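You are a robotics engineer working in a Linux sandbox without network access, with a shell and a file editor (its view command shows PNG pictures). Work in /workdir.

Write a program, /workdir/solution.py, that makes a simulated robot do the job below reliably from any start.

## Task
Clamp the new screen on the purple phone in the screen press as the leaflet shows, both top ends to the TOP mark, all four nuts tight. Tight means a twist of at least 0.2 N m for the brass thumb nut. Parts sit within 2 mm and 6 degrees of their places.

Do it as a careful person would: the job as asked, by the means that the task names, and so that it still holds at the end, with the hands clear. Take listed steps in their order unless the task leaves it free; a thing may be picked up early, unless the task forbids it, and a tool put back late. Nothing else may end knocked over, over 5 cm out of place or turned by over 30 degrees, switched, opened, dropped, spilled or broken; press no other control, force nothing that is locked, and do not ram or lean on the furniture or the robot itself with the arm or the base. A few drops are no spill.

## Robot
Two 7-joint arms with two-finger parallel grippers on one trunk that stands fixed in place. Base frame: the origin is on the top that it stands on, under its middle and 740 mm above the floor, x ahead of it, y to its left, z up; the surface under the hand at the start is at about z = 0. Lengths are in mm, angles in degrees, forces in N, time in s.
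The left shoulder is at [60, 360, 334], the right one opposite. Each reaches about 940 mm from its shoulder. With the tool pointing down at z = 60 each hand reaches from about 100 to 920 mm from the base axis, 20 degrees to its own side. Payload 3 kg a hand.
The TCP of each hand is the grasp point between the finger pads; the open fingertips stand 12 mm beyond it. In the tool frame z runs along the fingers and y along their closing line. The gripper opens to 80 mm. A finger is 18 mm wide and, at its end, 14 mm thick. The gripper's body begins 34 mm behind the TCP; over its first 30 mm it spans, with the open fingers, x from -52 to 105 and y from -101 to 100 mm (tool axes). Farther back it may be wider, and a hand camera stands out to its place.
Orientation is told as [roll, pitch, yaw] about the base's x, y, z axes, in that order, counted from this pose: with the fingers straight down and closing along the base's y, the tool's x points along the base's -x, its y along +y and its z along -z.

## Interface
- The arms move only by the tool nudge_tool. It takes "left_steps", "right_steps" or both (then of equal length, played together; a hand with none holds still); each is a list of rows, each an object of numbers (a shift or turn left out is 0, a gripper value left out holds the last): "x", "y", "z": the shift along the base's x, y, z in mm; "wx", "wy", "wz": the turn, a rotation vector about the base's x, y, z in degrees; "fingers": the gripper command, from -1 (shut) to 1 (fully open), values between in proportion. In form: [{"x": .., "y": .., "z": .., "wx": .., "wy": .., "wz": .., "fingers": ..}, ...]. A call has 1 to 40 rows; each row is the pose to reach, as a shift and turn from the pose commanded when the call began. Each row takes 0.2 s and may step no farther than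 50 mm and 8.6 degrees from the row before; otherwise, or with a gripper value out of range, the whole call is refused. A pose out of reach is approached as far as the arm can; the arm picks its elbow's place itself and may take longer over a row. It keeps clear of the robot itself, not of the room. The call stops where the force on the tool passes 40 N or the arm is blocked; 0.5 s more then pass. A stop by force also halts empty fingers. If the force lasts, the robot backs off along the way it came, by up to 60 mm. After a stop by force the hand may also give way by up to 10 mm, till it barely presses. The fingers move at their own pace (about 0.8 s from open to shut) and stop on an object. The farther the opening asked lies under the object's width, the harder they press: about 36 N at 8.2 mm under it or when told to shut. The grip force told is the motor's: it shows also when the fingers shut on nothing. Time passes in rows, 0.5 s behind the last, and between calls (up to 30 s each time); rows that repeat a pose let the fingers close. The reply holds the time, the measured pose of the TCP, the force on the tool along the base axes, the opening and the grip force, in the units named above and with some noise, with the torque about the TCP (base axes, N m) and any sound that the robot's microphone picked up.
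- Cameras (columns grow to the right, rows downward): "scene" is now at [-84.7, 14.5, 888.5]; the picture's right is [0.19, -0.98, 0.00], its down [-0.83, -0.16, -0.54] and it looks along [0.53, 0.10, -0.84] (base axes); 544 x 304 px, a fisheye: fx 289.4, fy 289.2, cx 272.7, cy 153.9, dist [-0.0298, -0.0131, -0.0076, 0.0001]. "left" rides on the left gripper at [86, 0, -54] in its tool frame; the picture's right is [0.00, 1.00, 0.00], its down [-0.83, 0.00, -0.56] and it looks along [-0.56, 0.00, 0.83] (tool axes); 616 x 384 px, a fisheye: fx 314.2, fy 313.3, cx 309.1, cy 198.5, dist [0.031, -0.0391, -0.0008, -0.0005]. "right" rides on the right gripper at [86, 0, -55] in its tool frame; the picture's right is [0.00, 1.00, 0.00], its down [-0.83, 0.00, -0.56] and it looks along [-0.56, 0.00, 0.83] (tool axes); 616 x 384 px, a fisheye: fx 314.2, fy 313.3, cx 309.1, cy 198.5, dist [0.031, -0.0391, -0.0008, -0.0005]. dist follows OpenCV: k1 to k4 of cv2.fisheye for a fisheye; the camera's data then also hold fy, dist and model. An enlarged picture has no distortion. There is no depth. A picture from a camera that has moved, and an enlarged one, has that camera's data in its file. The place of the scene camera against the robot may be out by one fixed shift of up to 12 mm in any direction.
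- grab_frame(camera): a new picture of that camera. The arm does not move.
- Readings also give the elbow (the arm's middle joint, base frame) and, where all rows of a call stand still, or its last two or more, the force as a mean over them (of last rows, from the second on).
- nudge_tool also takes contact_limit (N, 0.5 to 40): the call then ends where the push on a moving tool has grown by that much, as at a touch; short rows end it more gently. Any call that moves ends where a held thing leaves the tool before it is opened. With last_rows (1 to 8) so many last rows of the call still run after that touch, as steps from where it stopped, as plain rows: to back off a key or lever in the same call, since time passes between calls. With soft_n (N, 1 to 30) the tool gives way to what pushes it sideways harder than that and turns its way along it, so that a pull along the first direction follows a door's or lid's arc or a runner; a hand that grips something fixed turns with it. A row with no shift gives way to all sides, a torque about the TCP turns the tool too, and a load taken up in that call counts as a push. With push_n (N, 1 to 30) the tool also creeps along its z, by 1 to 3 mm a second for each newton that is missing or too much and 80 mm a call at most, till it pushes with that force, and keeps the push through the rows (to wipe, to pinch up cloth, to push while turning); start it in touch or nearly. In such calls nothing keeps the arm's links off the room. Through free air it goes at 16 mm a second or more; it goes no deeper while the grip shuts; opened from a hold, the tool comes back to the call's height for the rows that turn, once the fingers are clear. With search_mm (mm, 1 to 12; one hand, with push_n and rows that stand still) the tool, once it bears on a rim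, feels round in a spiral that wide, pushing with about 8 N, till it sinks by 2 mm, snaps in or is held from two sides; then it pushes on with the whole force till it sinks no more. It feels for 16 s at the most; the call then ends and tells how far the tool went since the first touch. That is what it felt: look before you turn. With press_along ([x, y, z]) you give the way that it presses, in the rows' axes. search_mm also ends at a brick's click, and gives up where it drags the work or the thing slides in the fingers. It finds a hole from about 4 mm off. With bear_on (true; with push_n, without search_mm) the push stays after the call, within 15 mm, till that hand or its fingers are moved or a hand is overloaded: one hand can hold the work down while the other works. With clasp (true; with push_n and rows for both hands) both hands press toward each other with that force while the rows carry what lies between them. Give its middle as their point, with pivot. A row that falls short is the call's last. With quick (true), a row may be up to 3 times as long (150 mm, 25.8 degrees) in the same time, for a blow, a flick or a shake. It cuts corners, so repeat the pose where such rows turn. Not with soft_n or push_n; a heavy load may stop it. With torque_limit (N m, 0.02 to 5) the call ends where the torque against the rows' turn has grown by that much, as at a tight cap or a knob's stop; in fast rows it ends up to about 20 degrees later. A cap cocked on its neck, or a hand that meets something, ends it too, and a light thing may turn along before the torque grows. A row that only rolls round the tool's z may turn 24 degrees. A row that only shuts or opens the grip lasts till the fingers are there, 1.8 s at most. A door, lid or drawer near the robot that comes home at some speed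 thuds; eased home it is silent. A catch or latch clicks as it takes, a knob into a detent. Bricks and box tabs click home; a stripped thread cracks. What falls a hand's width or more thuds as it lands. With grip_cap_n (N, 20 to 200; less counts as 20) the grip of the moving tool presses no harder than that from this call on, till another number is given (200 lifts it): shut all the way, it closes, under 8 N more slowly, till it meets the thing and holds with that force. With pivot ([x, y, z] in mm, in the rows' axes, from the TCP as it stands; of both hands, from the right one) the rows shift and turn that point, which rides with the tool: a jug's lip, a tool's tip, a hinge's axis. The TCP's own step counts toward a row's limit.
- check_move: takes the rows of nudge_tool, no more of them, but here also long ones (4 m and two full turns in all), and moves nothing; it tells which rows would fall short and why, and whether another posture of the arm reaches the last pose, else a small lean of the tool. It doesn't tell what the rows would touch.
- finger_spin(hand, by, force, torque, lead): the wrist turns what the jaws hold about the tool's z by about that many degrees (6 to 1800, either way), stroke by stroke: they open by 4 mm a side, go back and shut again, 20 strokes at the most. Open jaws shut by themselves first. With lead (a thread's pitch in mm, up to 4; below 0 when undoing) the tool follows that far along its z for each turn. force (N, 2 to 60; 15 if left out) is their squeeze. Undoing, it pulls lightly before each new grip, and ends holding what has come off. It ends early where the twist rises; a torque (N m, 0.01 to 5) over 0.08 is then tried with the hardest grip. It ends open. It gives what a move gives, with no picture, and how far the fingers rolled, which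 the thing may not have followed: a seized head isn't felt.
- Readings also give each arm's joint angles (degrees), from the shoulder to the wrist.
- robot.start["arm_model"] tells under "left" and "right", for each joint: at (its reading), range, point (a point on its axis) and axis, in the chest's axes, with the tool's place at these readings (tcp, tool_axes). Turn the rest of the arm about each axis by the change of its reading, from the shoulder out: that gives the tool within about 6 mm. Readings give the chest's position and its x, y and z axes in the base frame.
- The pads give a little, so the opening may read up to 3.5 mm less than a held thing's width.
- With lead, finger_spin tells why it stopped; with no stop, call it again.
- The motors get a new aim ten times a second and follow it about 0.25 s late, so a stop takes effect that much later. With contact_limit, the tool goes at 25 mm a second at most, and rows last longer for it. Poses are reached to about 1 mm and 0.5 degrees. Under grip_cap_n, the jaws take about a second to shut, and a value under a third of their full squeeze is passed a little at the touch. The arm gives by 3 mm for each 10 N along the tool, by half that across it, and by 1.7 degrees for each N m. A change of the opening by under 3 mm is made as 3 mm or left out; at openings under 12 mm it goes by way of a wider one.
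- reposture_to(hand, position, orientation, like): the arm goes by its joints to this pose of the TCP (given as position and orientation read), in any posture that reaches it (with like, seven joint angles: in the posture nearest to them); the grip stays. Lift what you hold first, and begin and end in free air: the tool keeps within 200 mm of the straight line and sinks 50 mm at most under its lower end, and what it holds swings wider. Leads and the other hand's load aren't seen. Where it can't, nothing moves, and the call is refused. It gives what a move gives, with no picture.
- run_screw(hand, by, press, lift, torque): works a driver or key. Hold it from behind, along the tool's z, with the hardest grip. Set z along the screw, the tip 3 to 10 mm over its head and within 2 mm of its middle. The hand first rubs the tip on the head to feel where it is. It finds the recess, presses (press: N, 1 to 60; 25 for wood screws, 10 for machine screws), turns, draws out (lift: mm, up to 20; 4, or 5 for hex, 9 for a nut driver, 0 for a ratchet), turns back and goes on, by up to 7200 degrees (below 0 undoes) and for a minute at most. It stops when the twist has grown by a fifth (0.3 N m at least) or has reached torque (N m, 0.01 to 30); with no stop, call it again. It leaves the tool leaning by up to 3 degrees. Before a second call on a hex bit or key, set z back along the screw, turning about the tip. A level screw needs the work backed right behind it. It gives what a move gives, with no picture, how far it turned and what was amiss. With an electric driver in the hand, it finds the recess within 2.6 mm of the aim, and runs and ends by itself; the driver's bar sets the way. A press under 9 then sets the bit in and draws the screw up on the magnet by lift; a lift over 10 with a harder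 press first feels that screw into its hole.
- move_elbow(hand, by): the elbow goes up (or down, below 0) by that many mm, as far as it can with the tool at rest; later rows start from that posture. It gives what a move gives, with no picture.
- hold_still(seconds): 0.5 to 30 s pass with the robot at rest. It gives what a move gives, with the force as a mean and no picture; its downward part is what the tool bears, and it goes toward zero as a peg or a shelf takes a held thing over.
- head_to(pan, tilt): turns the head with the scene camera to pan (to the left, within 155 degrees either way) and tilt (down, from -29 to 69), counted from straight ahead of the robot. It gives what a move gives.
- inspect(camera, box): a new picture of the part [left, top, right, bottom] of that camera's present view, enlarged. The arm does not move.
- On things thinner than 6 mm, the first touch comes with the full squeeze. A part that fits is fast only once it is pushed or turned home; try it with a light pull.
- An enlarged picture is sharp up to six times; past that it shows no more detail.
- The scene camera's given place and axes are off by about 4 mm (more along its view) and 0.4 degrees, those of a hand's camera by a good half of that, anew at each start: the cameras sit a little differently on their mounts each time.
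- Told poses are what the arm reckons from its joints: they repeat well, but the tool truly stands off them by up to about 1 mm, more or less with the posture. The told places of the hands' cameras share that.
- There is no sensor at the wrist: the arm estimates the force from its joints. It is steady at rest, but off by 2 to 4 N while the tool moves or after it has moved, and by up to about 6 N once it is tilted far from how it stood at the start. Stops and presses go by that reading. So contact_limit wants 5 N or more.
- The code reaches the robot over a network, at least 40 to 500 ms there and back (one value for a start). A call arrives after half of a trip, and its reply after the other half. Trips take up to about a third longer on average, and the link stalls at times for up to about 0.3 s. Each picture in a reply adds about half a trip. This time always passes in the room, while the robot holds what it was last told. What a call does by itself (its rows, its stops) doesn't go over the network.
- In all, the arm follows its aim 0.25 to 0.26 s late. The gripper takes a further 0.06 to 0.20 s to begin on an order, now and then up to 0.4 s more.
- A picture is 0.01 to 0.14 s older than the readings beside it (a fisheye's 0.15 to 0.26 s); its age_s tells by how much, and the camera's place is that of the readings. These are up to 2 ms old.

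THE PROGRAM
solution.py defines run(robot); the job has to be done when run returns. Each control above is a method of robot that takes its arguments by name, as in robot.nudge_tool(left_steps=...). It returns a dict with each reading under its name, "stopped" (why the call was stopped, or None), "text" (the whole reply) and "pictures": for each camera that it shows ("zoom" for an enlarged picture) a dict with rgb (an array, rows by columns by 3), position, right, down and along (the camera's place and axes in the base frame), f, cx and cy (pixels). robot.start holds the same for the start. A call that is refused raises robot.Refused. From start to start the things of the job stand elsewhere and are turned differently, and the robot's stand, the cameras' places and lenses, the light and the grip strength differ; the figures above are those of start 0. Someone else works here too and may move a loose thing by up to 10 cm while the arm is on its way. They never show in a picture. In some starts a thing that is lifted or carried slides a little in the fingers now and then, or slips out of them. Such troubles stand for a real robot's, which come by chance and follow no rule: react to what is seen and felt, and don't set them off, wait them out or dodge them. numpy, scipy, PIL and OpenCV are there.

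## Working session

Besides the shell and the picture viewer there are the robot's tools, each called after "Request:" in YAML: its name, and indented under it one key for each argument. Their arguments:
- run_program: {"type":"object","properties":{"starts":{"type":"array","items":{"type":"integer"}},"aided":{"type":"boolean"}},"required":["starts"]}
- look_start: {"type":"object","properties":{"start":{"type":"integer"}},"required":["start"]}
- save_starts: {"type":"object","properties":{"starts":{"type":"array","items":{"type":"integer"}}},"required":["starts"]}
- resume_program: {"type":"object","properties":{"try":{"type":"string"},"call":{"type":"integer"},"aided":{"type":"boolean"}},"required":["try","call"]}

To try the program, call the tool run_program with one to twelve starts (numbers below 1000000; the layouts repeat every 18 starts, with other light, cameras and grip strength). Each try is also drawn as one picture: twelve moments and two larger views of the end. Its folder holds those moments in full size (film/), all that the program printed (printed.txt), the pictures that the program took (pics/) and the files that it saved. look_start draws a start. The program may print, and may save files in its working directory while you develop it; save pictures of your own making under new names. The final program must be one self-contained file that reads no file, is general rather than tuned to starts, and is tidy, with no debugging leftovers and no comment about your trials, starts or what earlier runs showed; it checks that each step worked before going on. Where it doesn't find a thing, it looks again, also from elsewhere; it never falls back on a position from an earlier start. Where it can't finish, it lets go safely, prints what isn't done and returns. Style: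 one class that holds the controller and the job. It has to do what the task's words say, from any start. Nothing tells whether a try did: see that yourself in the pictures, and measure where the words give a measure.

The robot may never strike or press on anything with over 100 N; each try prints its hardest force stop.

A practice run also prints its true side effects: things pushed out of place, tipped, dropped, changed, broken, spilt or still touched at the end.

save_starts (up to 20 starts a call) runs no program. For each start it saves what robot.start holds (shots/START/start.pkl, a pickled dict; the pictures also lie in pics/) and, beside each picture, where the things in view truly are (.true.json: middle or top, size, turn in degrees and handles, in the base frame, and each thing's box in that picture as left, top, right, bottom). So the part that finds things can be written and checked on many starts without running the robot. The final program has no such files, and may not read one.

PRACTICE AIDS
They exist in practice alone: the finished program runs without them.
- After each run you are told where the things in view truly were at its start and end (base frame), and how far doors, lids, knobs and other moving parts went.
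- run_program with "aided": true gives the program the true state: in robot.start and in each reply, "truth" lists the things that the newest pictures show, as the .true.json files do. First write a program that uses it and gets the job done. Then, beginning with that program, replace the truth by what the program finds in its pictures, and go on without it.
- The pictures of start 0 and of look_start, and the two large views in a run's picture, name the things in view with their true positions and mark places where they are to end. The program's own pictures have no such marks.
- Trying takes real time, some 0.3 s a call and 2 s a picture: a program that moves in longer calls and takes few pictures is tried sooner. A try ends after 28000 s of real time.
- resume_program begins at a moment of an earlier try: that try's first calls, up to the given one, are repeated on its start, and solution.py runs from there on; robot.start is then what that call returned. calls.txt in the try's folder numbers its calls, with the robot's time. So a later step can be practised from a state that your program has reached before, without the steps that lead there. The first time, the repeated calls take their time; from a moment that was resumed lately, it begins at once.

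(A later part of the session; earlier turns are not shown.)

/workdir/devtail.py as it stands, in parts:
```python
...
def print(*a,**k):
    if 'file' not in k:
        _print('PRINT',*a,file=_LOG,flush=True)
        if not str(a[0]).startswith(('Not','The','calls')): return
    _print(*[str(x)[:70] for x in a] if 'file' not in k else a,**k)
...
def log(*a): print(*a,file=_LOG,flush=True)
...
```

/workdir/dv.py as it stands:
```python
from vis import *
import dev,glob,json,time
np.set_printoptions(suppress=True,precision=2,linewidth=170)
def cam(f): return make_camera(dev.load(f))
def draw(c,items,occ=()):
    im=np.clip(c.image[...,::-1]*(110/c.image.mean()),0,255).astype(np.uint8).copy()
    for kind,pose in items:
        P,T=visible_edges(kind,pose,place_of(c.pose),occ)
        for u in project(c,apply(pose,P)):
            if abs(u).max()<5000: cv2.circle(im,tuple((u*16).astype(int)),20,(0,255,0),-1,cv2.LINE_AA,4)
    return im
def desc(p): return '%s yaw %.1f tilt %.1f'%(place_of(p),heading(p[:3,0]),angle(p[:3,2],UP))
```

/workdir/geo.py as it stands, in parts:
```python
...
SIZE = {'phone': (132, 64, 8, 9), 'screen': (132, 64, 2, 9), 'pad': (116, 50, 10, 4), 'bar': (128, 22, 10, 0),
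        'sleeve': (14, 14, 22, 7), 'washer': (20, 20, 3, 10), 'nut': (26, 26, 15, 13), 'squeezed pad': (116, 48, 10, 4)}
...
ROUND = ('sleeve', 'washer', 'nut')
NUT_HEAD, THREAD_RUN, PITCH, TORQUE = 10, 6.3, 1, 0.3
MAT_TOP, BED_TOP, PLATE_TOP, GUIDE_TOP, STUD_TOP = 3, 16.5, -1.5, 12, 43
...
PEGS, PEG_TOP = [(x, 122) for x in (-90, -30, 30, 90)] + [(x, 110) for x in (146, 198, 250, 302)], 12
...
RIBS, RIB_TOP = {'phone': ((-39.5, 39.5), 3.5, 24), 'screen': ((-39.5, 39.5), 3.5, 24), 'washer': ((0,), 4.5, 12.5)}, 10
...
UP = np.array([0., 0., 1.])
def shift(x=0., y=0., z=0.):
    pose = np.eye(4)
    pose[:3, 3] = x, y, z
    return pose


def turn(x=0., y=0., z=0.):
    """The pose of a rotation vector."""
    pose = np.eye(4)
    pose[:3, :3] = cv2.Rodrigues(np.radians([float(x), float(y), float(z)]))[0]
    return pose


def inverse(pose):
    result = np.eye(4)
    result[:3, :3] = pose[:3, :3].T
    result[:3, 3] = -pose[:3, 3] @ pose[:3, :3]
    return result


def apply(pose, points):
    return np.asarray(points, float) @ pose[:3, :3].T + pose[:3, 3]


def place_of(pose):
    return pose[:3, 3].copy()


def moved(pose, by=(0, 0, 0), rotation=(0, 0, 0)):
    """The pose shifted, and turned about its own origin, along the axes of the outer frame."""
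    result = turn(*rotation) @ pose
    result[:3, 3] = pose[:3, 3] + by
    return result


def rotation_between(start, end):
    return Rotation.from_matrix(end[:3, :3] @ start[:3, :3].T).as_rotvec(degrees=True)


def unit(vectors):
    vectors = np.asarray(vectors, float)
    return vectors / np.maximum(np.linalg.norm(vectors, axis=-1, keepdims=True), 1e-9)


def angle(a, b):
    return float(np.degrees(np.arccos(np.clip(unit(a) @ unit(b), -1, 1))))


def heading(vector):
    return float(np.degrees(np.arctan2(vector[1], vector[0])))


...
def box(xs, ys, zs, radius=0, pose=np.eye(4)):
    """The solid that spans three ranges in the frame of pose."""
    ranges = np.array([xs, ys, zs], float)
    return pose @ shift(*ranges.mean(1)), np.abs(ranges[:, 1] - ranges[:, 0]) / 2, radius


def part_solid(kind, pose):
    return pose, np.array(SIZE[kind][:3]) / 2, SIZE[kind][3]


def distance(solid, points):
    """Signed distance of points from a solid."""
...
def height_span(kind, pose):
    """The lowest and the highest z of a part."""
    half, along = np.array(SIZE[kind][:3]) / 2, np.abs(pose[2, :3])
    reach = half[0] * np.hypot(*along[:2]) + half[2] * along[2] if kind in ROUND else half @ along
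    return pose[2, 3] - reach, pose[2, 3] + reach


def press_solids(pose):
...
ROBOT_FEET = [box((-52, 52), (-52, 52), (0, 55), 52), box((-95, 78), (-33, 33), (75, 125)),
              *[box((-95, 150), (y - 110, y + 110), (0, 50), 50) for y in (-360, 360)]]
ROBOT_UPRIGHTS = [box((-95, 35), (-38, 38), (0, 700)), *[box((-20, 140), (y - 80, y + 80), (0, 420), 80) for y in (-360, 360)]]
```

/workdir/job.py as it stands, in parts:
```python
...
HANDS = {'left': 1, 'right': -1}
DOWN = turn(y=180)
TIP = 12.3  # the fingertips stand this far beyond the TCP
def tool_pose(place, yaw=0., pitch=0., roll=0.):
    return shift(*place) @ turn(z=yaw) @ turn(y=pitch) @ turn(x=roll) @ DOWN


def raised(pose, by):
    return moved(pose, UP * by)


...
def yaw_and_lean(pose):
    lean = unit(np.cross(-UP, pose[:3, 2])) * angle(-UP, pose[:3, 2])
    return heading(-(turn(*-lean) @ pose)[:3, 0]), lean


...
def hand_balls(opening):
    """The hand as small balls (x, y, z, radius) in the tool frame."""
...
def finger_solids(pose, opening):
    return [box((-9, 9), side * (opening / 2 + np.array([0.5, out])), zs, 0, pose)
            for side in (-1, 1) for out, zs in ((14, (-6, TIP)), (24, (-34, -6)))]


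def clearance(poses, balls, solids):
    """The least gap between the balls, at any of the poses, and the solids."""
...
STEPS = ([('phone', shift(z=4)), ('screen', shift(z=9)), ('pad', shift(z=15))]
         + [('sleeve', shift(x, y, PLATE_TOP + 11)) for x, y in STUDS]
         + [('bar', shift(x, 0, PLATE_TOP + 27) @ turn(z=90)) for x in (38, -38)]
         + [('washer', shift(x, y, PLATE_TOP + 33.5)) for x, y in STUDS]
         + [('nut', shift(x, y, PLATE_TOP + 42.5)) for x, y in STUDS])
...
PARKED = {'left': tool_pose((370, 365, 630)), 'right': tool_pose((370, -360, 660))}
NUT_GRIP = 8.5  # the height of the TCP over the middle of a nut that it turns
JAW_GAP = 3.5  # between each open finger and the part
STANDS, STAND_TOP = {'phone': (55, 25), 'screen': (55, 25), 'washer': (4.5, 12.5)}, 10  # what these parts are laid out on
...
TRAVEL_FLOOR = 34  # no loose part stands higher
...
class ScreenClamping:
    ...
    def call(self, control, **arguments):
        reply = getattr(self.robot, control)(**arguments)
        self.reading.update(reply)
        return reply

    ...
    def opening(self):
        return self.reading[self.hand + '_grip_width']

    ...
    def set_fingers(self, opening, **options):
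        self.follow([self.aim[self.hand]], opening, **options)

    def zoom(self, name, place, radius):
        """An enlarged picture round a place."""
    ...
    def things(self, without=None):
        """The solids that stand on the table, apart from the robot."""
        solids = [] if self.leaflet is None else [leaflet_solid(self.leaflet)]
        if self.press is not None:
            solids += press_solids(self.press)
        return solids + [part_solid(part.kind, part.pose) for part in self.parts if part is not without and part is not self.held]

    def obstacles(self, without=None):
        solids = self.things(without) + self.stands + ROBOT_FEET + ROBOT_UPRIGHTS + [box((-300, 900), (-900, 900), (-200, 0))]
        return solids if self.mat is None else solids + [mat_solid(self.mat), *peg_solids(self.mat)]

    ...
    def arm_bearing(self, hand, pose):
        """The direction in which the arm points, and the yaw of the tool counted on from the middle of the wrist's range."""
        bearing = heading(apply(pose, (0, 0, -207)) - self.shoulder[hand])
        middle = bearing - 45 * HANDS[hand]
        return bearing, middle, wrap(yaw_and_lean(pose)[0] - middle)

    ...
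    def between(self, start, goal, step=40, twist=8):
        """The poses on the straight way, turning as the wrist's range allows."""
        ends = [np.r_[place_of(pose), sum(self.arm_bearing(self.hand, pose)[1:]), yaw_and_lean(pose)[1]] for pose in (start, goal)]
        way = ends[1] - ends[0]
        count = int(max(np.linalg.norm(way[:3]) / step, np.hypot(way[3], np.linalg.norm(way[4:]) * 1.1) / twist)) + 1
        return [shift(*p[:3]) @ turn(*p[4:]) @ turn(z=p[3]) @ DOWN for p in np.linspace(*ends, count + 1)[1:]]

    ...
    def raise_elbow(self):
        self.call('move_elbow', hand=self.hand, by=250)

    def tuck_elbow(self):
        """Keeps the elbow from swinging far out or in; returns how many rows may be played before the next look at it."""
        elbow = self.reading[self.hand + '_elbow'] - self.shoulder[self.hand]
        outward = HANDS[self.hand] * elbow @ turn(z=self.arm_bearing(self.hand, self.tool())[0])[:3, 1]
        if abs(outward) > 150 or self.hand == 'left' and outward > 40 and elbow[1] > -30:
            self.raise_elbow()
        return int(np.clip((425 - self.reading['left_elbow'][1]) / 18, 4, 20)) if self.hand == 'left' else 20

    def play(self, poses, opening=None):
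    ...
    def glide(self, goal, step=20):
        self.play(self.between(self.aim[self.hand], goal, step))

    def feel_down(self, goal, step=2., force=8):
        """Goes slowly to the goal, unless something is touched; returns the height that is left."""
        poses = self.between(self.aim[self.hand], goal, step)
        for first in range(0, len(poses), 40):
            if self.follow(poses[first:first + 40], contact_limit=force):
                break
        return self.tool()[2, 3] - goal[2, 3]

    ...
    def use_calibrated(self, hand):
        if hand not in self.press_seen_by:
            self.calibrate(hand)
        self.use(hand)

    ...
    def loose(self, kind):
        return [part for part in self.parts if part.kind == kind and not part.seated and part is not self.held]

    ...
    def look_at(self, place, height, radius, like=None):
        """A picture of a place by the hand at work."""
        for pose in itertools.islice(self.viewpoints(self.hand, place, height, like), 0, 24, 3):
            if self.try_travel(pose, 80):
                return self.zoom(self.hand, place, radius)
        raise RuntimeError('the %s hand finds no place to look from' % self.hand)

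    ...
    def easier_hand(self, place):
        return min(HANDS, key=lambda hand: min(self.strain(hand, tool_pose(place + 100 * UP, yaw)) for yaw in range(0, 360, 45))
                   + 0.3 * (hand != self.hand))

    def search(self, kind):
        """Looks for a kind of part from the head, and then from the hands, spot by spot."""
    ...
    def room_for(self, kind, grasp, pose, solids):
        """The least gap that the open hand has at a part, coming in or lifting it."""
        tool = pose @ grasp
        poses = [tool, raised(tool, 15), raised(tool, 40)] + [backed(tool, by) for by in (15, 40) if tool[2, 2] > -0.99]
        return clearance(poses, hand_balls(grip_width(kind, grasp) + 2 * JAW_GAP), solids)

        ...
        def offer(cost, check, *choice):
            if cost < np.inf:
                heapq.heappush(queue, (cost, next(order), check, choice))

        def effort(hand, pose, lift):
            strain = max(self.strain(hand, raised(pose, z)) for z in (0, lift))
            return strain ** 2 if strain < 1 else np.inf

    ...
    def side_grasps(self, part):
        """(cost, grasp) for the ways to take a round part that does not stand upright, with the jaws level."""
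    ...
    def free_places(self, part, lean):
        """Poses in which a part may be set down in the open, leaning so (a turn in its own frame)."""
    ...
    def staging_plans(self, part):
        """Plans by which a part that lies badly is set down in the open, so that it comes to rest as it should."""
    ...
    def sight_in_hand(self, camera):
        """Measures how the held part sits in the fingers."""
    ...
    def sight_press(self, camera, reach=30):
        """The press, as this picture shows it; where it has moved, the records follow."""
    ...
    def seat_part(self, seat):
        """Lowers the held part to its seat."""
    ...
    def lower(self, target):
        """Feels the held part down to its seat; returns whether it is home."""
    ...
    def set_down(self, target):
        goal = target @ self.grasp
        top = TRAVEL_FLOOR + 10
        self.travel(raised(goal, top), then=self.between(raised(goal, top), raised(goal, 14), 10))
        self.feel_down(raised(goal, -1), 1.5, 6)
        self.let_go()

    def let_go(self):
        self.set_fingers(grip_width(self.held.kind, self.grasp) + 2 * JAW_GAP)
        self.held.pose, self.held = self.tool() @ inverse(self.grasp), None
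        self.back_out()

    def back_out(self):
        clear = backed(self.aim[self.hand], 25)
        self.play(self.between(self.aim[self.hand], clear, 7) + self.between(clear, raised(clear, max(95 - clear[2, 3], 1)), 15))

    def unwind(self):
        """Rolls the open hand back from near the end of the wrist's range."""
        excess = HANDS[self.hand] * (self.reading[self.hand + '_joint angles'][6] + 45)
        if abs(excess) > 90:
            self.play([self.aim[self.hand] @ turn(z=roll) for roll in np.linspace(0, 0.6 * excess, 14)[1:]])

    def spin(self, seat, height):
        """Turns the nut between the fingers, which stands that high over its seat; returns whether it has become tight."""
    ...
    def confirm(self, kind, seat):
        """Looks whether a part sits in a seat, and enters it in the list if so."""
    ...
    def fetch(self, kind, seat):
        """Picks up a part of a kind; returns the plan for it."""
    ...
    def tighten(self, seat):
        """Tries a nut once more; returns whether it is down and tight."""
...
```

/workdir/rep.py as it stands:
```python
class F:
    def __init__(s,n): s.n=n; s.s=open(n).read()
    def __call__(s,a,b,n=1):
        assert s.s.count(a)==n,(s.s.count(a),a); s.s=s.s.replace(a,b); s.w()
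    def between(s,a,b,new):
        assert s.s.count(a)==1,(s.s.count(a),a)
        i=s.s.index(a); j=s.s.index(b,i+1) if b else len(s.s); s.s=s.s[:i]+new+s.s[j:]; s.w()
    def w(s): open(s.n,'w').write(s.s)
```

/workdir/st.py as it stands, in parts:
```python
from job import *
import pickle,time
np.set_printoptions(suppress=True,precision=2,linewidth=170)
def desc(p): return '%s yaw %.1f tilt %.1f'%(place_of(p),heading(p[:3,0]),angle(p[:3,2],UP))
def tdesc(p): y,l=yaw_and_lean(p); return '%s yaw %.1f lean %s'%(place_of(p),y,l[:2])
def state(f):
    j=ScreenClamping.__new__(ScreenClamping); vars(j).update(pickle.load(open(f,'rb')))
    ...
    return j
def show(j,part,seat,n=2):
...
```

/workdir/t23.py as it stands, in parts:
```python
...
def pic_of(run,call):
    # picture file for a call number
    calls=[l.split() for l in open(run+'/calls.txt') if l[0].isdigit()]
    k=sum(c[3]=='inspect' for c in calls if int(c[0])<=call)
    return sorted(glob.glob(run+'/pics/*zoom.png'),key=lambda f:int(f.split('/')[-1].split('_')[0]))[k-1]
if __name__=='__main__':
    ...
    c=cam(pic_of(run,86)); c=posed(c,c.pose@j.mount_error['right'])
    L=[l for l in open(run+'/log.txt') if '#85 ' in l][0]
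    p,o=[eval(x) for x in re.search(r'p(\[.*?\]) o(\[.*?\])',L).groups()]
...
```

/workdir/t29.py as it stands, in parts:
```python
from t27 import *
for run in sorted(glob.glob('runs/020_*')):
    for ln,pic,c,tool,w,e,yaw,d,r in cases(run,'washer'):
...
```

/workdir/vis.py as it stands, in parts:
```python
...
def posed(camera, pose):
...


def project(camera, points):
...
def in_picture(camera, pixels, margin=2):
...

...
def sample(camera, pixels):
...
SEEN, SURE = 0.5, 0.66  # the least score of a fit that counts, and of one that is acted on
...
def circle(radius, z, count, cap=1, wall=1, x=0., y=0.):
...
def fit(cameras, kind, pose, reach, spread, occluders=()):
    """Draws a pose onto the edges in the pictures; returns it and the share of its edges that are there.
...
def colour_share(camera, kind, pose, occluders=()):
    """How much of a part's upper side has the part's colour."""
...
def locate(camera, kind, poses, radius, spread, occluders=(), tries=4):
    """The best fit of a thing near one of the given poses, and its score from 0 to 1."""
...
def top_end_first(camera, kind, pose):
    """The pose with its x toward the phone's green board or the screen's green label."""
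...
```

```bash
cd /workdir && cat > e_b.py <<'E'
from rep import F
j=F('job.py')
j("""STANDS, STAND_TOP = {'phone': (55, 25), 'screen': (55, 25), 'washer': (4.5, 12.5)}, 10  # what these parts are laid out on
""","")
j("'pad': (2, 5), 'sleeve': (11, 15), 'bar': (2, 5),","'pad': (2, 5, 7.5), 'sleeve': (11, 15), 'bar': (2, 5, 7.5),")
j("""        self.parts, self.stands = [], []
""","""        self.parts, self.ribs = [], []
        self.snags = []  # where the fingertips have met something that is not known otherwise
""")
j("self.upset = False  # whether a part may have come to lie in its seat unseen","self.unsure = False  # whether a part may have come to lie in its seat unseen")
j("""        solids = self.things(without) + self.stands + ROBOT_FEET + ROBOT_UPRIGHTS + [box((-300, 900), (-900, 900), (-200, 0))]
""","""        solids = self.things(without) + self.ribs + self.snags + ROBOT_FEET + ROBOT_UPRIGHTS + [TABLE_TOP]
""")
j("""from afar a stand cannot be told from the mat.\"\"\"
        heights = {STAND_TOP} if kind in STANDS else set()""","""from afar its ribs cannot be told from the mat.\"\"\"
        heights = {RIB_TOP} if kind in RIBS else set()""")
j.between("        if near and kind in STANDS and","    def wanted",'''        if near and kind in RIBS and abs(height_span(kind, pose)[0] - RIB_TOP) < 0.1:
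            (places, x, y), foot = RIBS[kind], moved(self.mat, (*(pose - self.mat)[:2, 3], -BED_TOP))
            ribs = [box((along - x, along + x), (-y, y), (0, RIB_TOP), 0, foot) for along in places]
            self.ribs = [old for old in self.ribs if all(np.linalg.norm((old[0] - new[0])[:2, 3]) > 15 for new in ribs)] + ribs

''')
j("self.things(part) + self.stands + peg","self.things(part) + self.ribs + peg")
j.between("    def strain(self, hand, pose):","    def between(",'''    def arm_shape(self, hand, pose):
        """With the elbow up: how far the wrist is from the shoulder, and how far the upper arm leans forward."""
        outward = np.cross(np.cross(pose[:3, 2], turn(z=self.arm_bearing(hand, pose)[0])[:3, 0]), pose[:3, 2])
        wrist = apply(pose, (0, 0, -207)) - 88 * unit(outward) - self.shoulder[hand]
        span = np.clip(np.linalg.norm(wrist), 70, 719)
        return span, angle(wrist, UP) - np.degrees(np.arccos(np.clip((span ** 2 - 47600) / (653 * span), -1, 1))) - 14.6

    def strain(self, hand, pose, turning=False):
        """How near its limits the arm is in a pose: 0 at ease, 1 and over beyond them."""
        (bearing, _, twist), (span, lean) = self.arm_bearing(hand, pose), self.arm_shape(hand, pose)
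        beside = np.linalg.norm((apply(pose, (0, 0, -250)) - self.shoulder[hand] * (1, -1, 1))[:2])  # from the other shoulder
        fold = 30 if turning else 60 if hand == 'left' else 110  # a tightly folded arm does not turn a nut on the spot
        strains = [(abs(twist) - 100) / 55, (span - 640) / 76, (300 - span) / fold, (235 - beside) / 60]
        if hand == 'left':  # its elbow swings out toward the wall where the upper arm leans back
            strains.append(316 * np.sin(np.radians(lean)) * np.sin(np.radians(bearing)) / 45)
        return max(0, *strains)

''')
j.between("    def raise_elbow(self):","    def play(",'''    def raise_elbow(self):
        """With the tool at rest, brings the elbow into the upright plane through the shoulder and the wrist."""
        pose, side, bend = self.aim[self.hand], HANDS[self.hand], self.reading[self.hand + '_joint angles'][3]
        (bearing, _, twist), (_, lean) = self.arm_bearing(self.hand, pose), self.arm_shape(self.hand, pose)
        posture = np.array([-side * bearing, lean, 0, bend, 0, 180 - bend - lean, side * twist - 45])
        orientation = Rotation.from_matrix((pose @ DOWN)[:3, :3]).as_euler('xyz', degrees=True)
        with contextlib.suppress(self.robot.Refused):
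            if self.call('reposture_to', hand=self.hand, position=place_of(pose).tolist(),
                         orientation=orientation.tolist(), like=posture.tolist())['stopped']:
                raise RuntimeError('the %s elbow does not come up' % self.hand)

    def mind_elbow(self):
        """Keeps the elbow from swinging far out or in; returns how many rows may be played before the next look at it."""
        pose, swivel = self.aim[self.hand], abs(self.reading[self.hand + '_joint angles'][2])
        strict = pose[2, 3] > 250 or self.hand == 'left' and self.reading['left_elbow'][1] > 395
        if swivel > (10 if strict else 30) and pose[2, 3] > 80 + 0.7 * swivel and clearance([pose], hand_balls(80), self.obstacles()) > 14:
            self.raise_elbow()
        return int(np.clip((425 - self.reading['left_elbow'][1]) / 18, 4, 20)) if self.hand == 'left' else 20

''')
j("count = self.tuck_elbow() if","count = self.mind_elbow() if")
j("""            self.glide(PARKED[self.hand], 45)
            self.raise_elbow()
""","""            self.glide(PARKED[self.hand], 45)
            self.mind_elbow()
""")
j.between("    def easier_hand(self, place):","    def search(",'''    def easier_hand(self, place, turning=False):
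        return min(HANDS, key=lambda hand: min(self.strain(hand, tool_pose(place, yaw), turning) for yaw in range(0, 360, 45))
                   + 0.3 * (hand != self.hand))

''')
j("self.use_calibrated(self.easier_hand(place))\n            with","self.use_calibrated(self.easier_hand(place + 100 * UP))\n            with")
j("self.easier_hand(place_of(part.pose))","self.easier_hand(place_of(part.pose) + 100 * UP)")
j("self.use_calibrated(self.easier_hand(place))\n        before","self.use_calibrated(self.easier_hand(place + NUT_GRIP * UP, True))\n        before")
j("""    def plans(self, part, options, hands=HANDS):""","""    def plans(self, part, options, direct=False, hands=HANDS):""")
j("""        def effort(hand, pose, lift):
            strain = max(self.strain(hand, raised(pose, z)) for z in (0, lift))""","""        def effort(hand, pose, lift, turning=False):
            strain = max(self.strain(hand, pose, turning), self.strain(hand, raised(pose, lift)))""")
j("""                offer(cost + effort(hand, target @ grasp, 70) + twist / 2000, check_put, hand, grasp, target)""",
"""                offer(cost + effort(hand, target @ grasp, 70, direct and part.kind == 'nut') + twist / 2000, check_put, hand, grasp, target)""")
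j("target=target, direct=False)","target=target, direct=direct)")
j("""        for plan in self.plans(part, [(cost, grasp, targets) for cost, grasp in grasps]):
            plan.direct = True
            yield plan
""","""        return self.plans(part, [(cost, grasp, targets) for cost, grasp in grasps], True)
""")
j("self.free_places(self.held, np.eye(4)))], [self.hand])","self.free_places(self.held, np.eye(4)))], hands=[self.hand])")
j.between("    def round_options(self, part):","    def staging_plans(",'''    def tilting_options(self, part, lean, spots, offsets=(0,)):
        """(cost, grasp, targets) for the ways to take a round part by its side and set it down at the spots."""
        for (cost, grasp), offset in itertools.product(self.side_grasps(part), offsets):
            grasp = shift(z=offset) @ grasp
            targets = [spot @ turn(z=(heading(grasp[:3, 1]) + 1) % 180 - 91) for spot in spots]
            if targets and self.room_for(part.kind, grasp, targets[0], [(raised(TABLE_TOP[0], -1.5), *TABLE_TOP[1:])]) > 0:
                yield cost + lean / 10 + abs(offset) / 8, grasp, targets

    def round_options(self, part):
        """Ways to set down a round part that does not stand upright: nearer to upright, or else as it lies in a handier place."""
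        kind, pose, solids = part.kind, part.pose, self.obstacles(part)
        tilt, floor = angle(pose[:3, 2], UP), height_span(kind, pose)[0]
        rests = [(90, 1)] if tilt > 130 else [(0, 1), (180, -1)] if kind == 'sleeve' else [(0, 1)]
        options = [option for (rest, way), lean in itertools.product(rests, (0, 5, 10, 15) if tilt > 130 else (0, 7, 14, 20))
                   for option in self.tilting_options(part, lean, self.free_places(part, turn(y=rest + way * lean)))]
        righting = [grasp for _, grasp, _ in sorted(options, key=lambda option: option[0])[:8]]

        def handy(spot):
            return any(min(self.strain(hand, spot @ grasp) for hand in HANDS) < 0.7 and self.room_for(kind, grasp, spot, solids) > 3
                       for grasp in righting)

        spots = [spot for spot in self.free_places(part, turn(y=tilt)) if np.linalg.norm((spot - pose)[:2, 3]) > 30]
        spots = list(filter(handy, spots)) or spots
        options += [(cost + 5, *rest) for cost, *rest in self.tilting_options(part, 0, spots, (0, 4, -4) if kind == 'sleeve' else (0,))]
        if kind == 'sleeve':  # by its ends
            for way, pitch, aside in itertools.product((90, 270), (0, 15, -15, 30), (0, 4, -4)):
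                tool = tool_pose((*pose[:2, 3], floor + 1.5 + TIP + 9 * abs(np.sin(np.radians(pitch)))), heading(pose[:3, 2]) + way, pitch)
                options.append((5 + abs(pitch) / 30 + abs(aside) / 8, inverse(pose) @ tool @ shift(x=aside), spots))
        return options

''')
j("options = list(self.round_options(part))","options = self.round_options(part)")
j("""        if self.feel_down(pose, 2) > 2:
            raise RuntimeError('a finger met something beside the ' + part.kind)
        self.set_fingers(0, grip_cap_n=22 if part.kind in ('screen', 'pad') else 200)
""","""        overlap = height_span(part.kind, part.pose)[1] - apply(pose, (0, 0, TIP))[2]
        if self.feel_down(pose, 2) > max(2, overlap - 8.5):
            self.snags += [box((-7, 7), side * (self.opening() / 2 + np.array([3, 12])), (TIP, TIP + 2), 0, self.tool()) for side in (-1, 1)]
            raise RuntimeError('a finger met something beside the ' + part.kind)
        self.snags = []
        self.set_fingers(0, grip_cap_n=22 if part.kind in ('screen', 'pad') else 200)
""")
j.between("    def sight_in_hand(self, camera):","    def sight_press(",'''    def sight_in_hand(self, camera):
        """Measures how the held part sits in the fingers."""
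        kind, frame = {'pad': 'squeezed pad'}.get(self.held.kind, self.held.kind), self.tool() @ DOWN
        camera, fingers = posed(camera, inverse(frame) @ camera.pose), finger_solids(DOWN, self.opening())
        expected, rolls = DOWN @ inverse(self.grasp), (0, -8, 8) if kind == 'washer' else (0,)  # only a washer may sit askew
        poses = [moved(expected, UP * z, (roll, pitch, 0)) for z in (0, -3, 3) for pitch in (0, -4, 4, -9, 9, -16, 16) for roll in rolls]
        pose, score = fit([camera], kind, expected, 2, (4, 2, 3, .2, .4 if kind in ROUND else 3, 1), fingers)
        slid, better = locate(camera, kind, poses, 12, (4, 2, 3, max(1, *rolls), 6, 1), fingers)
        if max(score, better) < SEEN:
            raise RuntimeError('the %s is not to be seen in the fingers' % kind)
        if better > score + 0.08:
            pose = moved(slid, rotation=-rotation_between(expected, slid) * (1, 0, 0))
        if kind in ROUND:  # its distance is the least sure: within that doubt it is taken not to have slid sideways
            sight = unit(place_of(pose) - place_of(camera.pose))
            pose = moved(pose, sight * np.clip((expected[0, 3] - pose[0, 3]) / sight[0], -2.5, 2.5))
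        self.grasp = inverse(pose) @ DOWN

    def look_ahead(self):
        """A picture of what lies at the fingers and before them."""
        return self.zoom(self.hand, apply(self.tool(), (0, 0, 25)), 110)

''')
j("""            camera = self.zoom(self.hand, apply(self.tool(), (0, 0, 25)), 110)
""","""            camera = self.look_ahead()
""")
j("""            self.play([raised(target @ self.grasp, entry + z) for z in (12, 8, 4)])
            if self.lower(target):
""","""            self.unsure = True
            self.play([raised(target @ self.grasp, entry + 12)])
            if self.lower(target):
""")
j.between("    def spin(self, seat, height):","    def confirm(",'''    def spin(self, seat, height):
        """Turns the nut between the fingers, which stands that high over its seat; returns whether it has become tight."""
        for _ in range(6):
            if not self.held:
                place = apply(self.sight_press(self.look_ahead()) @ seat, (0, 0, height + NUT_GRIP))
                self.feel_down(tool_pose(place, yaw_and_lean(self.tool())[0]), 2)
            self.held = None
            reply = self.call('finger_spin', hand=self.hand, by=720, force=15, torque=TORQUE, lead=PITCH)
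            self.aim[self.hand] = self.tool()
            if self.opening() < SIZE['nut'][0] + 2 * JAW_GAP:
                self.set_fingers(SIZE['nut'][0] + 3 * JAW_GAP)
            self.unwind()
            height = max(height - reply.get('fingers rolled', 0) / 360 * PITCH, 0)
            if reply['stopped']:
                break
        self.back_out()
        return 'torque asked' in (reply['stopped'] or '')

    def sight_seat(self, kind, seat, others, aside=0):
        """How a part lies against its seat (None where there is none), past the other seated parts."""
        like = moved(self.tool(), rotation=UP * aside)
        camera = self.look_at(place_of(self.press @ seat), 85 if kind in ROUND else 115, 110, like)
        target = self.sight_press(camera) @ seat
        if kind in ROUND:
            camera = self.zoom(self.hand, place_of(target), 50)
        hiding = press_solids(self.press)[1:] + [part_solid(part.kind, part.pose) for part in others]
        pose, score = max((fit([camera], kind, raised(target, z), 2.5, (2, 2, 2, 3, 3, 3), hiding)
                           for z in ((0, 3, 6) if kind == 'nut' else (0,))), key=lambda result: result[1])
        if score * min(1, 0.3 + colour_share(camera, kind, pose, hiding)) > SURE:
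            return inverse(target) @ top_end_first(camera, kind, pose)

''')
j.between("    def confirm(self, kind, seat):","    def fetch(",'''    def confirm(self, kind, seat, aside=0):
        """Looks whether a part sits in a seat, and enters it in the list if so."""
        error = self.sight_seat(kind, seat, [part for part in self.parts if part.seated], aside)
        if error is None or angle(error[:3, 2], UP) > 5 or abs(heading(error[:3, 0])) > 3.5:
            return False
        if np.linalg.norm(error[:2, 3]) > (1.4 if kind == 'pad' else 2.5) or not -2.5 < error[2, 3] < 3 + THREAD_RUN * (kind == 'nut'):
            return False
        pose = self.press @ seat
        self.parts = [part for part in self.parts if part.kind != kind or np.linalg.norm((part.pose - pose)[:2, 3]) > 13]
        self.parts.append(SimpleNamespace(kind=kind, pose=pose, score=1, seated=True, camera=None))
        self.unsure = False
        return True

''')
j("""        parts = self.loose(kind)
        plans = [""","""        parts = [part for part in self.loose(kind) if np.linalg.norm((part.pose - self.press @ seat)[:2, 3]) < 20] or self.loose(kind)
        plans = [""")
j("""        raise RuntimeError('there is no way to take the ' + kind)""","""        self.snags = []
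        raise RuntimeError('there is no way to take the ' + kind)""")
j.between("        if self.upset and self.hand and self.confirm(kind, seat):","    def tighten(",'''        if self.unsure and self.hand and self.confirm(kind, seat, 90):
            return True
        self.unsure = False
        plan = self.fetch(kind, seat)
        if not plan.direct:
            self.set_down(plan.target)
            return False
        seat = inverse(self.press) @ plan.target
        self.seat_part(raised(seat, THREAD_RUN * (kind == 'nut')))
        if kind == 'nut' and plan.grasp[2, 2] < -0.98:
            plan.part.pose = plan.target
            self.spin(seat, THREAD_RUN)
        else:
            self.let_go()
        if not self.confirm(kind, seat):
            print('the %s is not seen to sit in its place yet' % kind)
        return not self.unsure

''')
j("self.upset = distance(press_solids","self.unsure |= distance(press_solids")
j("[box((-300, 900), (-900, 900), (0, TRAVEL_FLOOR))]","[box((-300, 900), (-900, 900), (0, TRAVEL_FLOOR))]")
j("""TABLE = (290, 0)""","""TABLE_TOP = box((-300, 900), (-900, 900), (-200, 0))
TABLE = (290, 0)""")
j("self.obstacles() + [box((-300, 900), (-900, 900), (0, TRAVEL_FLOOR))]","self.obstacles() + [raised_solid(TABLE_TOP, TRAVEL_FLOOR)]")
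j("[(raised(TABLE_TOP[0], -1.5), *TABLE_TOP[1:])]","[raised_solid(TABLE_TOP, -1.5)]")
j("""def backed(pose, by):""","""def raised_solid(solid, by):
    return raised(solid[0], by), *solid[1:]


def backed(pose, by):""")
d=F('devtail.py')
d("lambda s,r,dt,c:log('PRESS',","lambda s,r,dt,c,*a:log('PRESS',")
d("q7=%.0f q4=%.0f%s'","q7=%.0f q4=%.0f q3=%.0f%s'")
d("r[h+'_joint angles'][3],' STOP","r[h+'_joint angles'][3],r[h+'_joint angles'][2],' STOP")
d("o={a:b for a,b in k.items() if 'steps' not in a}","o={a:b for a,b in k.items() if 'steps' not in a and control in('nudge_tool',)}")
E
python e_b.py && grep -n "upset\|stands\b\|STAND" job.py vis.py geo.py; cat >> st.py <<'E'
_state=state
def state(f):
    j=_state(f)
    if not hasattr(j,'ribs'):
        j.ribs=[b for s in j.stands for b in ([s] if s[1][0]<20 else [box((a-3.5,a+3.5),(-24,24),(-5,5),0,s[0]) for a in (-39.5,39.5)])]
        j.snags=[]; j.unsure=j.upset
    return j
E
ls runs/020_start5/*.pkl runs/020_start14/*.pkl runs/020_start13/*.pkl| tr '\n' ' ' | sed 's/runs.020_//g'
```

```text
job.py:107:TRAVEL_FLOOR = 34  # no loose part stands higher
job.py:298:        if len(poses) > 3:  # after a longer free move the tool stands close to its aim, so the record of that is set right
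job.py:824:        """Turns the nut between the fingers, which stands that high over its seat; returns whether it has become tight."""
geo.py:157:# The foot and the bracket of the post that carries the head, and the feet of the arms; then what stands on them.
start13/state_0.pkl start13/state_113.pkl start13/state_135.pkl start13/state_157.pkl start13/state_167.pkl start13/state_178.pkl start13/state_189.pkl start13/state_200.pkl start13/state_26.pkl start13/state_261.pkl start13/state_284.pkl start13/state_305.pkl start13/state_353.pkl start13/state_376.pkl start13/state_400.pkl start13/state_422.pkl start13/state_455.pkl start13/state_48.pkl start13/state_487.pkl start13/state_515.pkl start13/state_525.pkl start13/state_529.pkl start13/state_533.pkl start13/state_535.pkl start13/state_541.pkl start13/state_545.pkl start13/state_549.pkl start13/state_553.pkl start13/state_555.pkl start13/state_559.pkl start13/state_563.pkl start13/state_565.pkl start13/state_567.pkl start13/state_569.pkl start13/state_571.pkl start13/state_577.pkl start13/state_581.pkl start13/state_585.pkl start13/state_587.pkl start13/state_591.pkl start13/state_595.pkl start13/state_597.pkl start13/state_603.pkl start13/state_607.pkl start13/state_70.pkl start13/state_91.pkl start14/state_0.pkl start14/state_103.pkl start14/state_125.pkl start14/state_148.pkl start14/state_171.pkl start14/state_30.pkl start14/state_363.pkl start14/state_365.pkl start14/state_60.pkl start14/state_82.pkl start5/state_0.pkl start5/state_119.pkl start5/state_142.pkl start5/state_164.pkl start5/state_271.pkl start5/state_28.pkl start5/state_354.pkl start5/state_356.pkl start5/state_53.pkl start5/state_75.pkl start5/state_96.pkl 
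```

```bash
cd /workdir && python - <<'E'
from rep import F
j=F('job.py')
j("""        if not self.confirm(kind, seat):
            print('the %s is not seen to sit in its place yet' % kind)
        return not self.unsure
""","""        if not self.confirm(kind, seat):
            raise RuntimeError('the %s is not seen to sit in its place' % kind)
        return True
""")
E
cat > t30.py <<'E'
from st import *
for f,kind,k in (('020_start5/state_164','sleeve',3),('020_start5/state_271','sleeve',3),('020_start14/state_171','sleeve',3),('020_start14/state_363','sleeve',3),('020_start13/state_167','sleeve',3),('020_start16/state_108','pad',0),('020_start7/state_429','nut',2),('020_start9/state_421','nut',2),('018_start16/state_472','nut',3)):
    j=state('runs/%s.pkl'%f) if '020' in f else None
    if j is None:
        j=_st=__import__('st')._state('runs/%s.pkl'%f); j.ribs=[]; j.snags=[]
    j.held=None
    print(f,j.hand)
    seat=[s for kk,s in STEPS if kk==kind][k]
    for p in j.loose(kind):
        print('  ',p.kind,desc(p.pose),'axis',p.pose[:3,2]); show(j,p,seat)
E
python t30.py
```

```text
020_start5/state_164 right
   sleeve [459.98 227.23   8.13] yaw -9.2 tilt 89.4 axis [ 0.99 -0.16  0.01]
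     right stage 7.79 pick [455.6  227.93  17.22] yaw -9.2 lean [ -4.14 -25.67] put [392.21 240.83  21.79] yaw -150.0 lean [ 25.29 -43.81] tilt 166 3.5s
     right stage 7.80 pick [455.6  227.93  17.22] yaw -9.2 lean [ -4.14 -25.67] put [420.65 169.53  21.79] yaw -180.0 lean [ -0.   -50.58] tilt 166 3.5s
     done 3.5s
020_start5/state_271 right
   sleeve [427.46  35.46   9.75] yaw -0.3 tilt 89.0 axis [ 1.   -0.    0.02]
     right stage 9.41 pick [423.06  35.48  18.77] yaw -0.3 lean [ -0.13 -26.  ] put [392.23 240.84  21.68] yaw -150.0 lean [ 25.48 -44.14] tilt 166 3.1s
     right stage 9.43 pick [423.06  35.48  18.77] yaw -0.3 lean [ -0.13 -26.  ] put [420.67 169.53  21.68] yaw -180.0 lean [  0.   -50.97] tilt 166 3.2s
     done 3.2s
020_start14/state_171 right
   sleeve [459.94  14.38   6.91] yaw 179.0 tilt 90.0 axis [-1.    0.02  0.  ]
     right stage 8.68 pick [455.46  14.46  16.11] yaw -1.0 lean [ -0.43 -26.  ] put [405.09 185.06  21.95] yaw 180.0 lean [  0. -50.] tilt 14 3.8s
     right stage 8.80 pick [456.32  14.44  15.88] yaw -1.0 lean [ -0.37 -22.  ] put [405.1  185.06  21.06] yaw 180.0 lean [  0. -54.] tilt 14 3.8s
     done 3.8s
020_start14/state_363 right
   sleeve [428.37 -24.95   9.28] yaw 0.2 tilt 88.7 axis [1.   0.   0.02]
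     done 3.2s
020_start13/state_167 right
   sleeve [514.19 -18.48   6.97] yaw 0.3 tilt 89.1 axis [1.   0.01 0.02]
     right stage 8.93 pick [509.79 -18.51  15.99] yaw 0.3 lean [  0.15 -26.  ] put [458.   197.79  21.69] yaw 150.0 lean [-25.47 -44.11] tilt 166 3.7s
     right stage 8.94 pick [509.79 -18.51  15.99] yaw 0.3 lean [  0.15 -26.  ] put [456.96 193.89  21.69] yaw 180.0 lean [ -0.   -50.93] tilt 166 3.7s
     done 3.7s
020_start16/state_108 right
   pad [412.78 263.89   8.  ] yaw 89.8 tilt 0.0 axis [0. 0. 1.]
     right direct 1.01 pick [412.78 263.89  17.3 ] yaw 89.8 lean [ 0. -0.] put [312.66  35.13  40.8 ] yaw 89.7 lean [ 0. -0.]  0.1s
     right direct 1.07 pick [412.78 263.89  20.3 ] yaw 89.8 lean [ 0. -0.] put [312.66  35.13  43.8 ] yaw 89.7 lean [ 0. -0.]  0.1s
     done 0.1s
020_start7/state_429 left
   nut [ 503.12 -414.97    7.5 ] yaw -43.4 tilt 0.0 axis [0. 0. 1.]
     right stage 5.92 pick [ 503.12 -414.97   15.3 ] yaw -13.4 lean [-0. -0.] put [418.33  84.73  18.3 ] yaw -0.0 lean [-0. -0.] tilt 0 1.9s
     right stage 5.92 pick [ 503.12 -414.97   15.3 ] yaw -13.4 lean [-0. -0.] put [463.32 144.74  18.3 ] yaw -0.0 lean [-0. -0.] tilt 0 1.9s
     done 1.9s
   nut [ 438.73 -402.33    7.5 ] yaw -35.0 tilt 0.0 axis [0. 0. 1.]
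     right stage 6.44 pick [ 438.73 -402.33   19.3 ] yaw 55.0 lean [ 0. -0.] put [418.33  84.73  22.3 ] yaw 60.0 lean [ 0. -0.] tilt 0 1.2s
     right stage 6.44 pick [ 438.73 -402.33   19.3 ] yaw 70.0 lean [ 0. -0.] put [418.33  84.73  22.3 ] yaw 75.0 lean [ 0. -0.] tilt 0 1.2s
     done 1.2s
020_start9/state_421 left
   nut [ 509.91 -409.27    7.5 ] yaw -33.6 tilt 0.0 axis [0. 0. 1.]
     right stage 5.91 pick [ 509.91 -409.27   15.3 ] yaw -3.6 lean [-0. -0.] put [417.04  85.51  18.3 ] yaw -0.0 lean [-0. -0.] tilt 0 2.1s
     right stage 5.91 pick [ 509.91 -409.27   15.3 ] yaw -3.6 lean [-0. -0.] put [461.77 145.72  18.3 ] yaw -0.0 lean [-0. -0.] tilt 0 2.1s
     done 2.1s
   nut [ 226.46 -389.25   10.5 ] yaw -45.4 tilt 0.0 axis [0. 0. 1.]
     left stage 6.65 pick [ 226.46 -389.25   20.21] yaw -135.4 lean [-10.54  10.68] put [417.04  85.51  20.21] yaw -150.0 lean [-7.5  12.99] tilt 0 0.8s
     left stage 6.65 pick [ 226.46 -389.25   20.21] yaw -135.4 lean [-10.54  10.68] put [461.77 145.72  20.21] yaw -150.0 lean [-7.5  12.99] tilt 0 0.8s
     done 0.8s
018_start16/state_472 left
   nut [ 271.91 -124.48   17.47] yaw -88.5 tilt 99.9 axis [ 0.    0.99 -0.17]
     left stage 10.36 pick [ 271.91 -124.38   20.47] yaw -90.0 lean [-2.  0.] put [ 356.51 -189.78   20.1 ] yaw -90.0 lean [-2.    0.52] tilt 100 2.7s
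     left stage 10.36 pick [ 271.91 -124.59   20.47] yaw -90.0 lean [ 2. -0.] put [ 356.87 -114.99   20.1 ] yaw -90.1 lean [2.   0.52] tilt 100 2.7s
     done 2.7s
```

```bash
cd /workdir && cat > t31.py <<'E'
from t23 import *
ims=[]
for run in sorted(glob.glob('runs/020_*')):
    f=sorted(glob.glob(run+'/state_*.pkl'),key=lambda f:int(f.split('_')[-1][:-4]))[1]
    j=state(f); best=None
    fs=sorted(glob.glob(run+'/pics/*zoom.png'),key=lambda f:int(f.split('/')[-1].split('_')[0]))[:3]
    xs,ys=np.meshgrid(np.arange(-130,340,.33),np.arange(140,90,-.33)); P=apply(j.mat,np.stack([xs,ys,0*xs-6],-1)); out=np.zeros(xs.shape+(3,)); got=np.zeros(xs.shape,bool)
    for f in fs:
        c=cam(f); c=posed(c,j.scene_error@c.pose); px=project(c,P); ok=in_picture(c,px)&~got; out[ok]=sample(c,px)[ok]; got|=ok
    im=np.clip((out[...,::-1]-np.median(out))*2.5+128,0,255).astype(np.uint8).copy()
    for x,y in PEGS: cv2.circle(im,(int((x+130)*3.03),int((140-y)*3.03)),21,(0,0,255),1)
    cv2.putText(im,run[14:],(5,20),0,.7,(0,0,255),2); ims.append(im[::1][20:140])
cv2.imwrite('v/a.png',np.vstack(ims))
E
python t31.py
```

```text
(no output)
```

View /workdir/v/a.png

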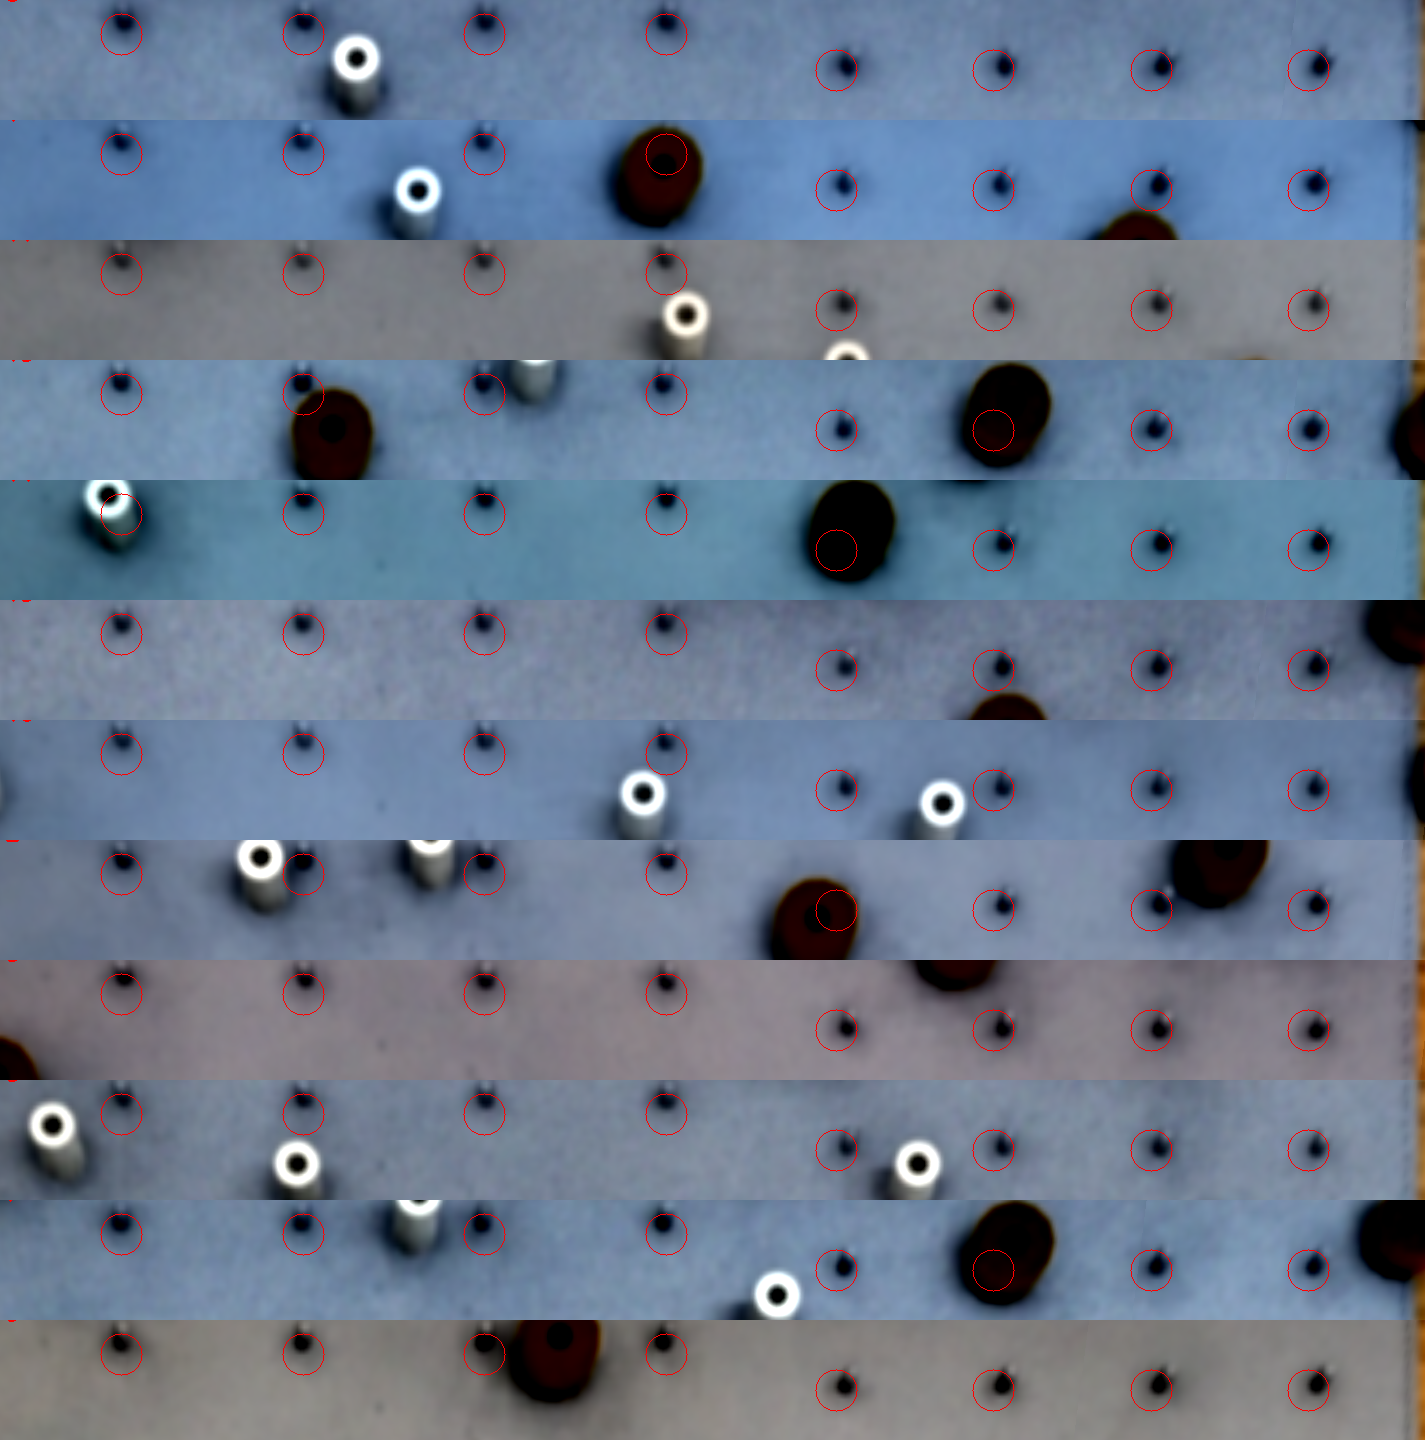

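```bash
cd /workdir && python - <<'E'
from rep import F
g=F('geo.py')
g("[(x, 122) for x in (-90, -30, 30, 90)] + [(x, 110) for x in (146, 198, 250, 302)]","[(x, 130) for x in (-90, -30, 30, 90)] + [(x, 115) for x in (150, 202, 254, 306)]")
g("box((x - 7, x + 7), (y - 7, y + 7), (-BED_TOP, PEG_TOP - BED_TOP), 7, press)","box((x - 3, x + 3), (y - 3, y + 3), (-BED_TOP, PEG_TOP - BED_TOP), 3, press)")
E
cat > t32.py <<'E'
from t23 import *
# hand pictures that show pegs, with the model drawn in
ims=[]
for run in ('runs/020_start5','runs/020_start7','runs/020_start14'):
    f=sorted(glob.glob(run+'/state_*.pkl'),key=lambda f:int(f.split('_')[-1][:-4]))[-1]
    j=state(f); L=open(run+'/log.txt').read(); seen=set()
    for m in re.finditer(r"#(\d+) inspect \{'camera': '(left|right)'",L):
        if len(seen)>=4: break
        c=cam(pic_of(run,int(m[1]))); c=posed(c,c.pose@j.mount_error[m[2]])
        for k,(x,y) in enumerate(PEGS):
            p=apply(j.mat,(x,y,PEG_TOP-BED_TOP)); u=project(c,p)
            if k not in seen and k%2==(run[-1]=='7') and np.linalg.norm(p-place_of(c.pose))<175 and in_picture(c,u,60):
                seen.add(k); im=np.clip(c.image[...,::-1]*(110/c.image.mean()),0,255).astype(np.uint8).copy()
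                for a in np.arange(12)*np.pi/6: cv2.circle(im,tuple((project(c,p+3*np.array([np.cos(a),np.sin(a),0]))*16).astype(int)),10,(0,255,0),-1,cv2.LINE_AA,4)
                ims.append(cv2.resize(im[int(u[1])-50:int(u[1])+50,int(u[0])-50:int(u[0])+50],(250,250))); cv2.putText(ims[-1],'%s %d'%(run[14:],k),(5,20),0,.7,(0,0,255),2)
while len(ims)%4: ims.append(ims[0]*0)
cv2.imwrite('v/a.png',np.vstack([np.hstack(ims[i:i+4]) for i in range(0,len(ims),4)]))
E
python t32.py; python t30.py | grep -A3 "start14\|start7"
```

```text
020_start14/state_171 right
   sleeve [459.94  14.38   6.91] yaw 179.0 tilt 90.0 axis [-1.    0.02  0.  ]
     right stage 8.80 pick [455.46  14.46  16.11] yaw -1.0 lean [ -0.43 -26.  ] put [375.09 185.05  21.95] yaw 180.0 lean [  0. -50.] tilt 14 3.7s
     right stage 8.83 pick [455.46  14.46  16.11] yaw -1.0 lean [ -0.43 -26.  ] put [379.01 191.84  21.95] yaw 120.0 lean [-43.3 -25. ] tilt 14 3.7s
--
020_start14/state_363 right
   sleeve [428.37 -24.95   9.28] yaw 0.2 tilt 88.7 axis [1.   0.   0.02]
     done 3.1s
020_start13/state_167 right
--
020_start7/state_429 left
   nut [ 503.12 -414.97    7.5 ] yaw -43.4 tilt 0.0 axis [0. 0. 1.]
     right stage 5.92 pick [ 503.12 -414.97   15.3 ] yaw -13.4 lean [-0. -0.] put [418.33  84.73  18.3 ] yaw -0.0 lean [-0. -0.] tilt 0 2.0s
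     right stage 5.92 pick [ 503.12 -414.97   15.3 ] yaw -13.4 lean [-0. -0.] put [463.32 144.74  18.3 ] yaw -0.0 lean [-0. -0.] tilt 0 2.0s
```

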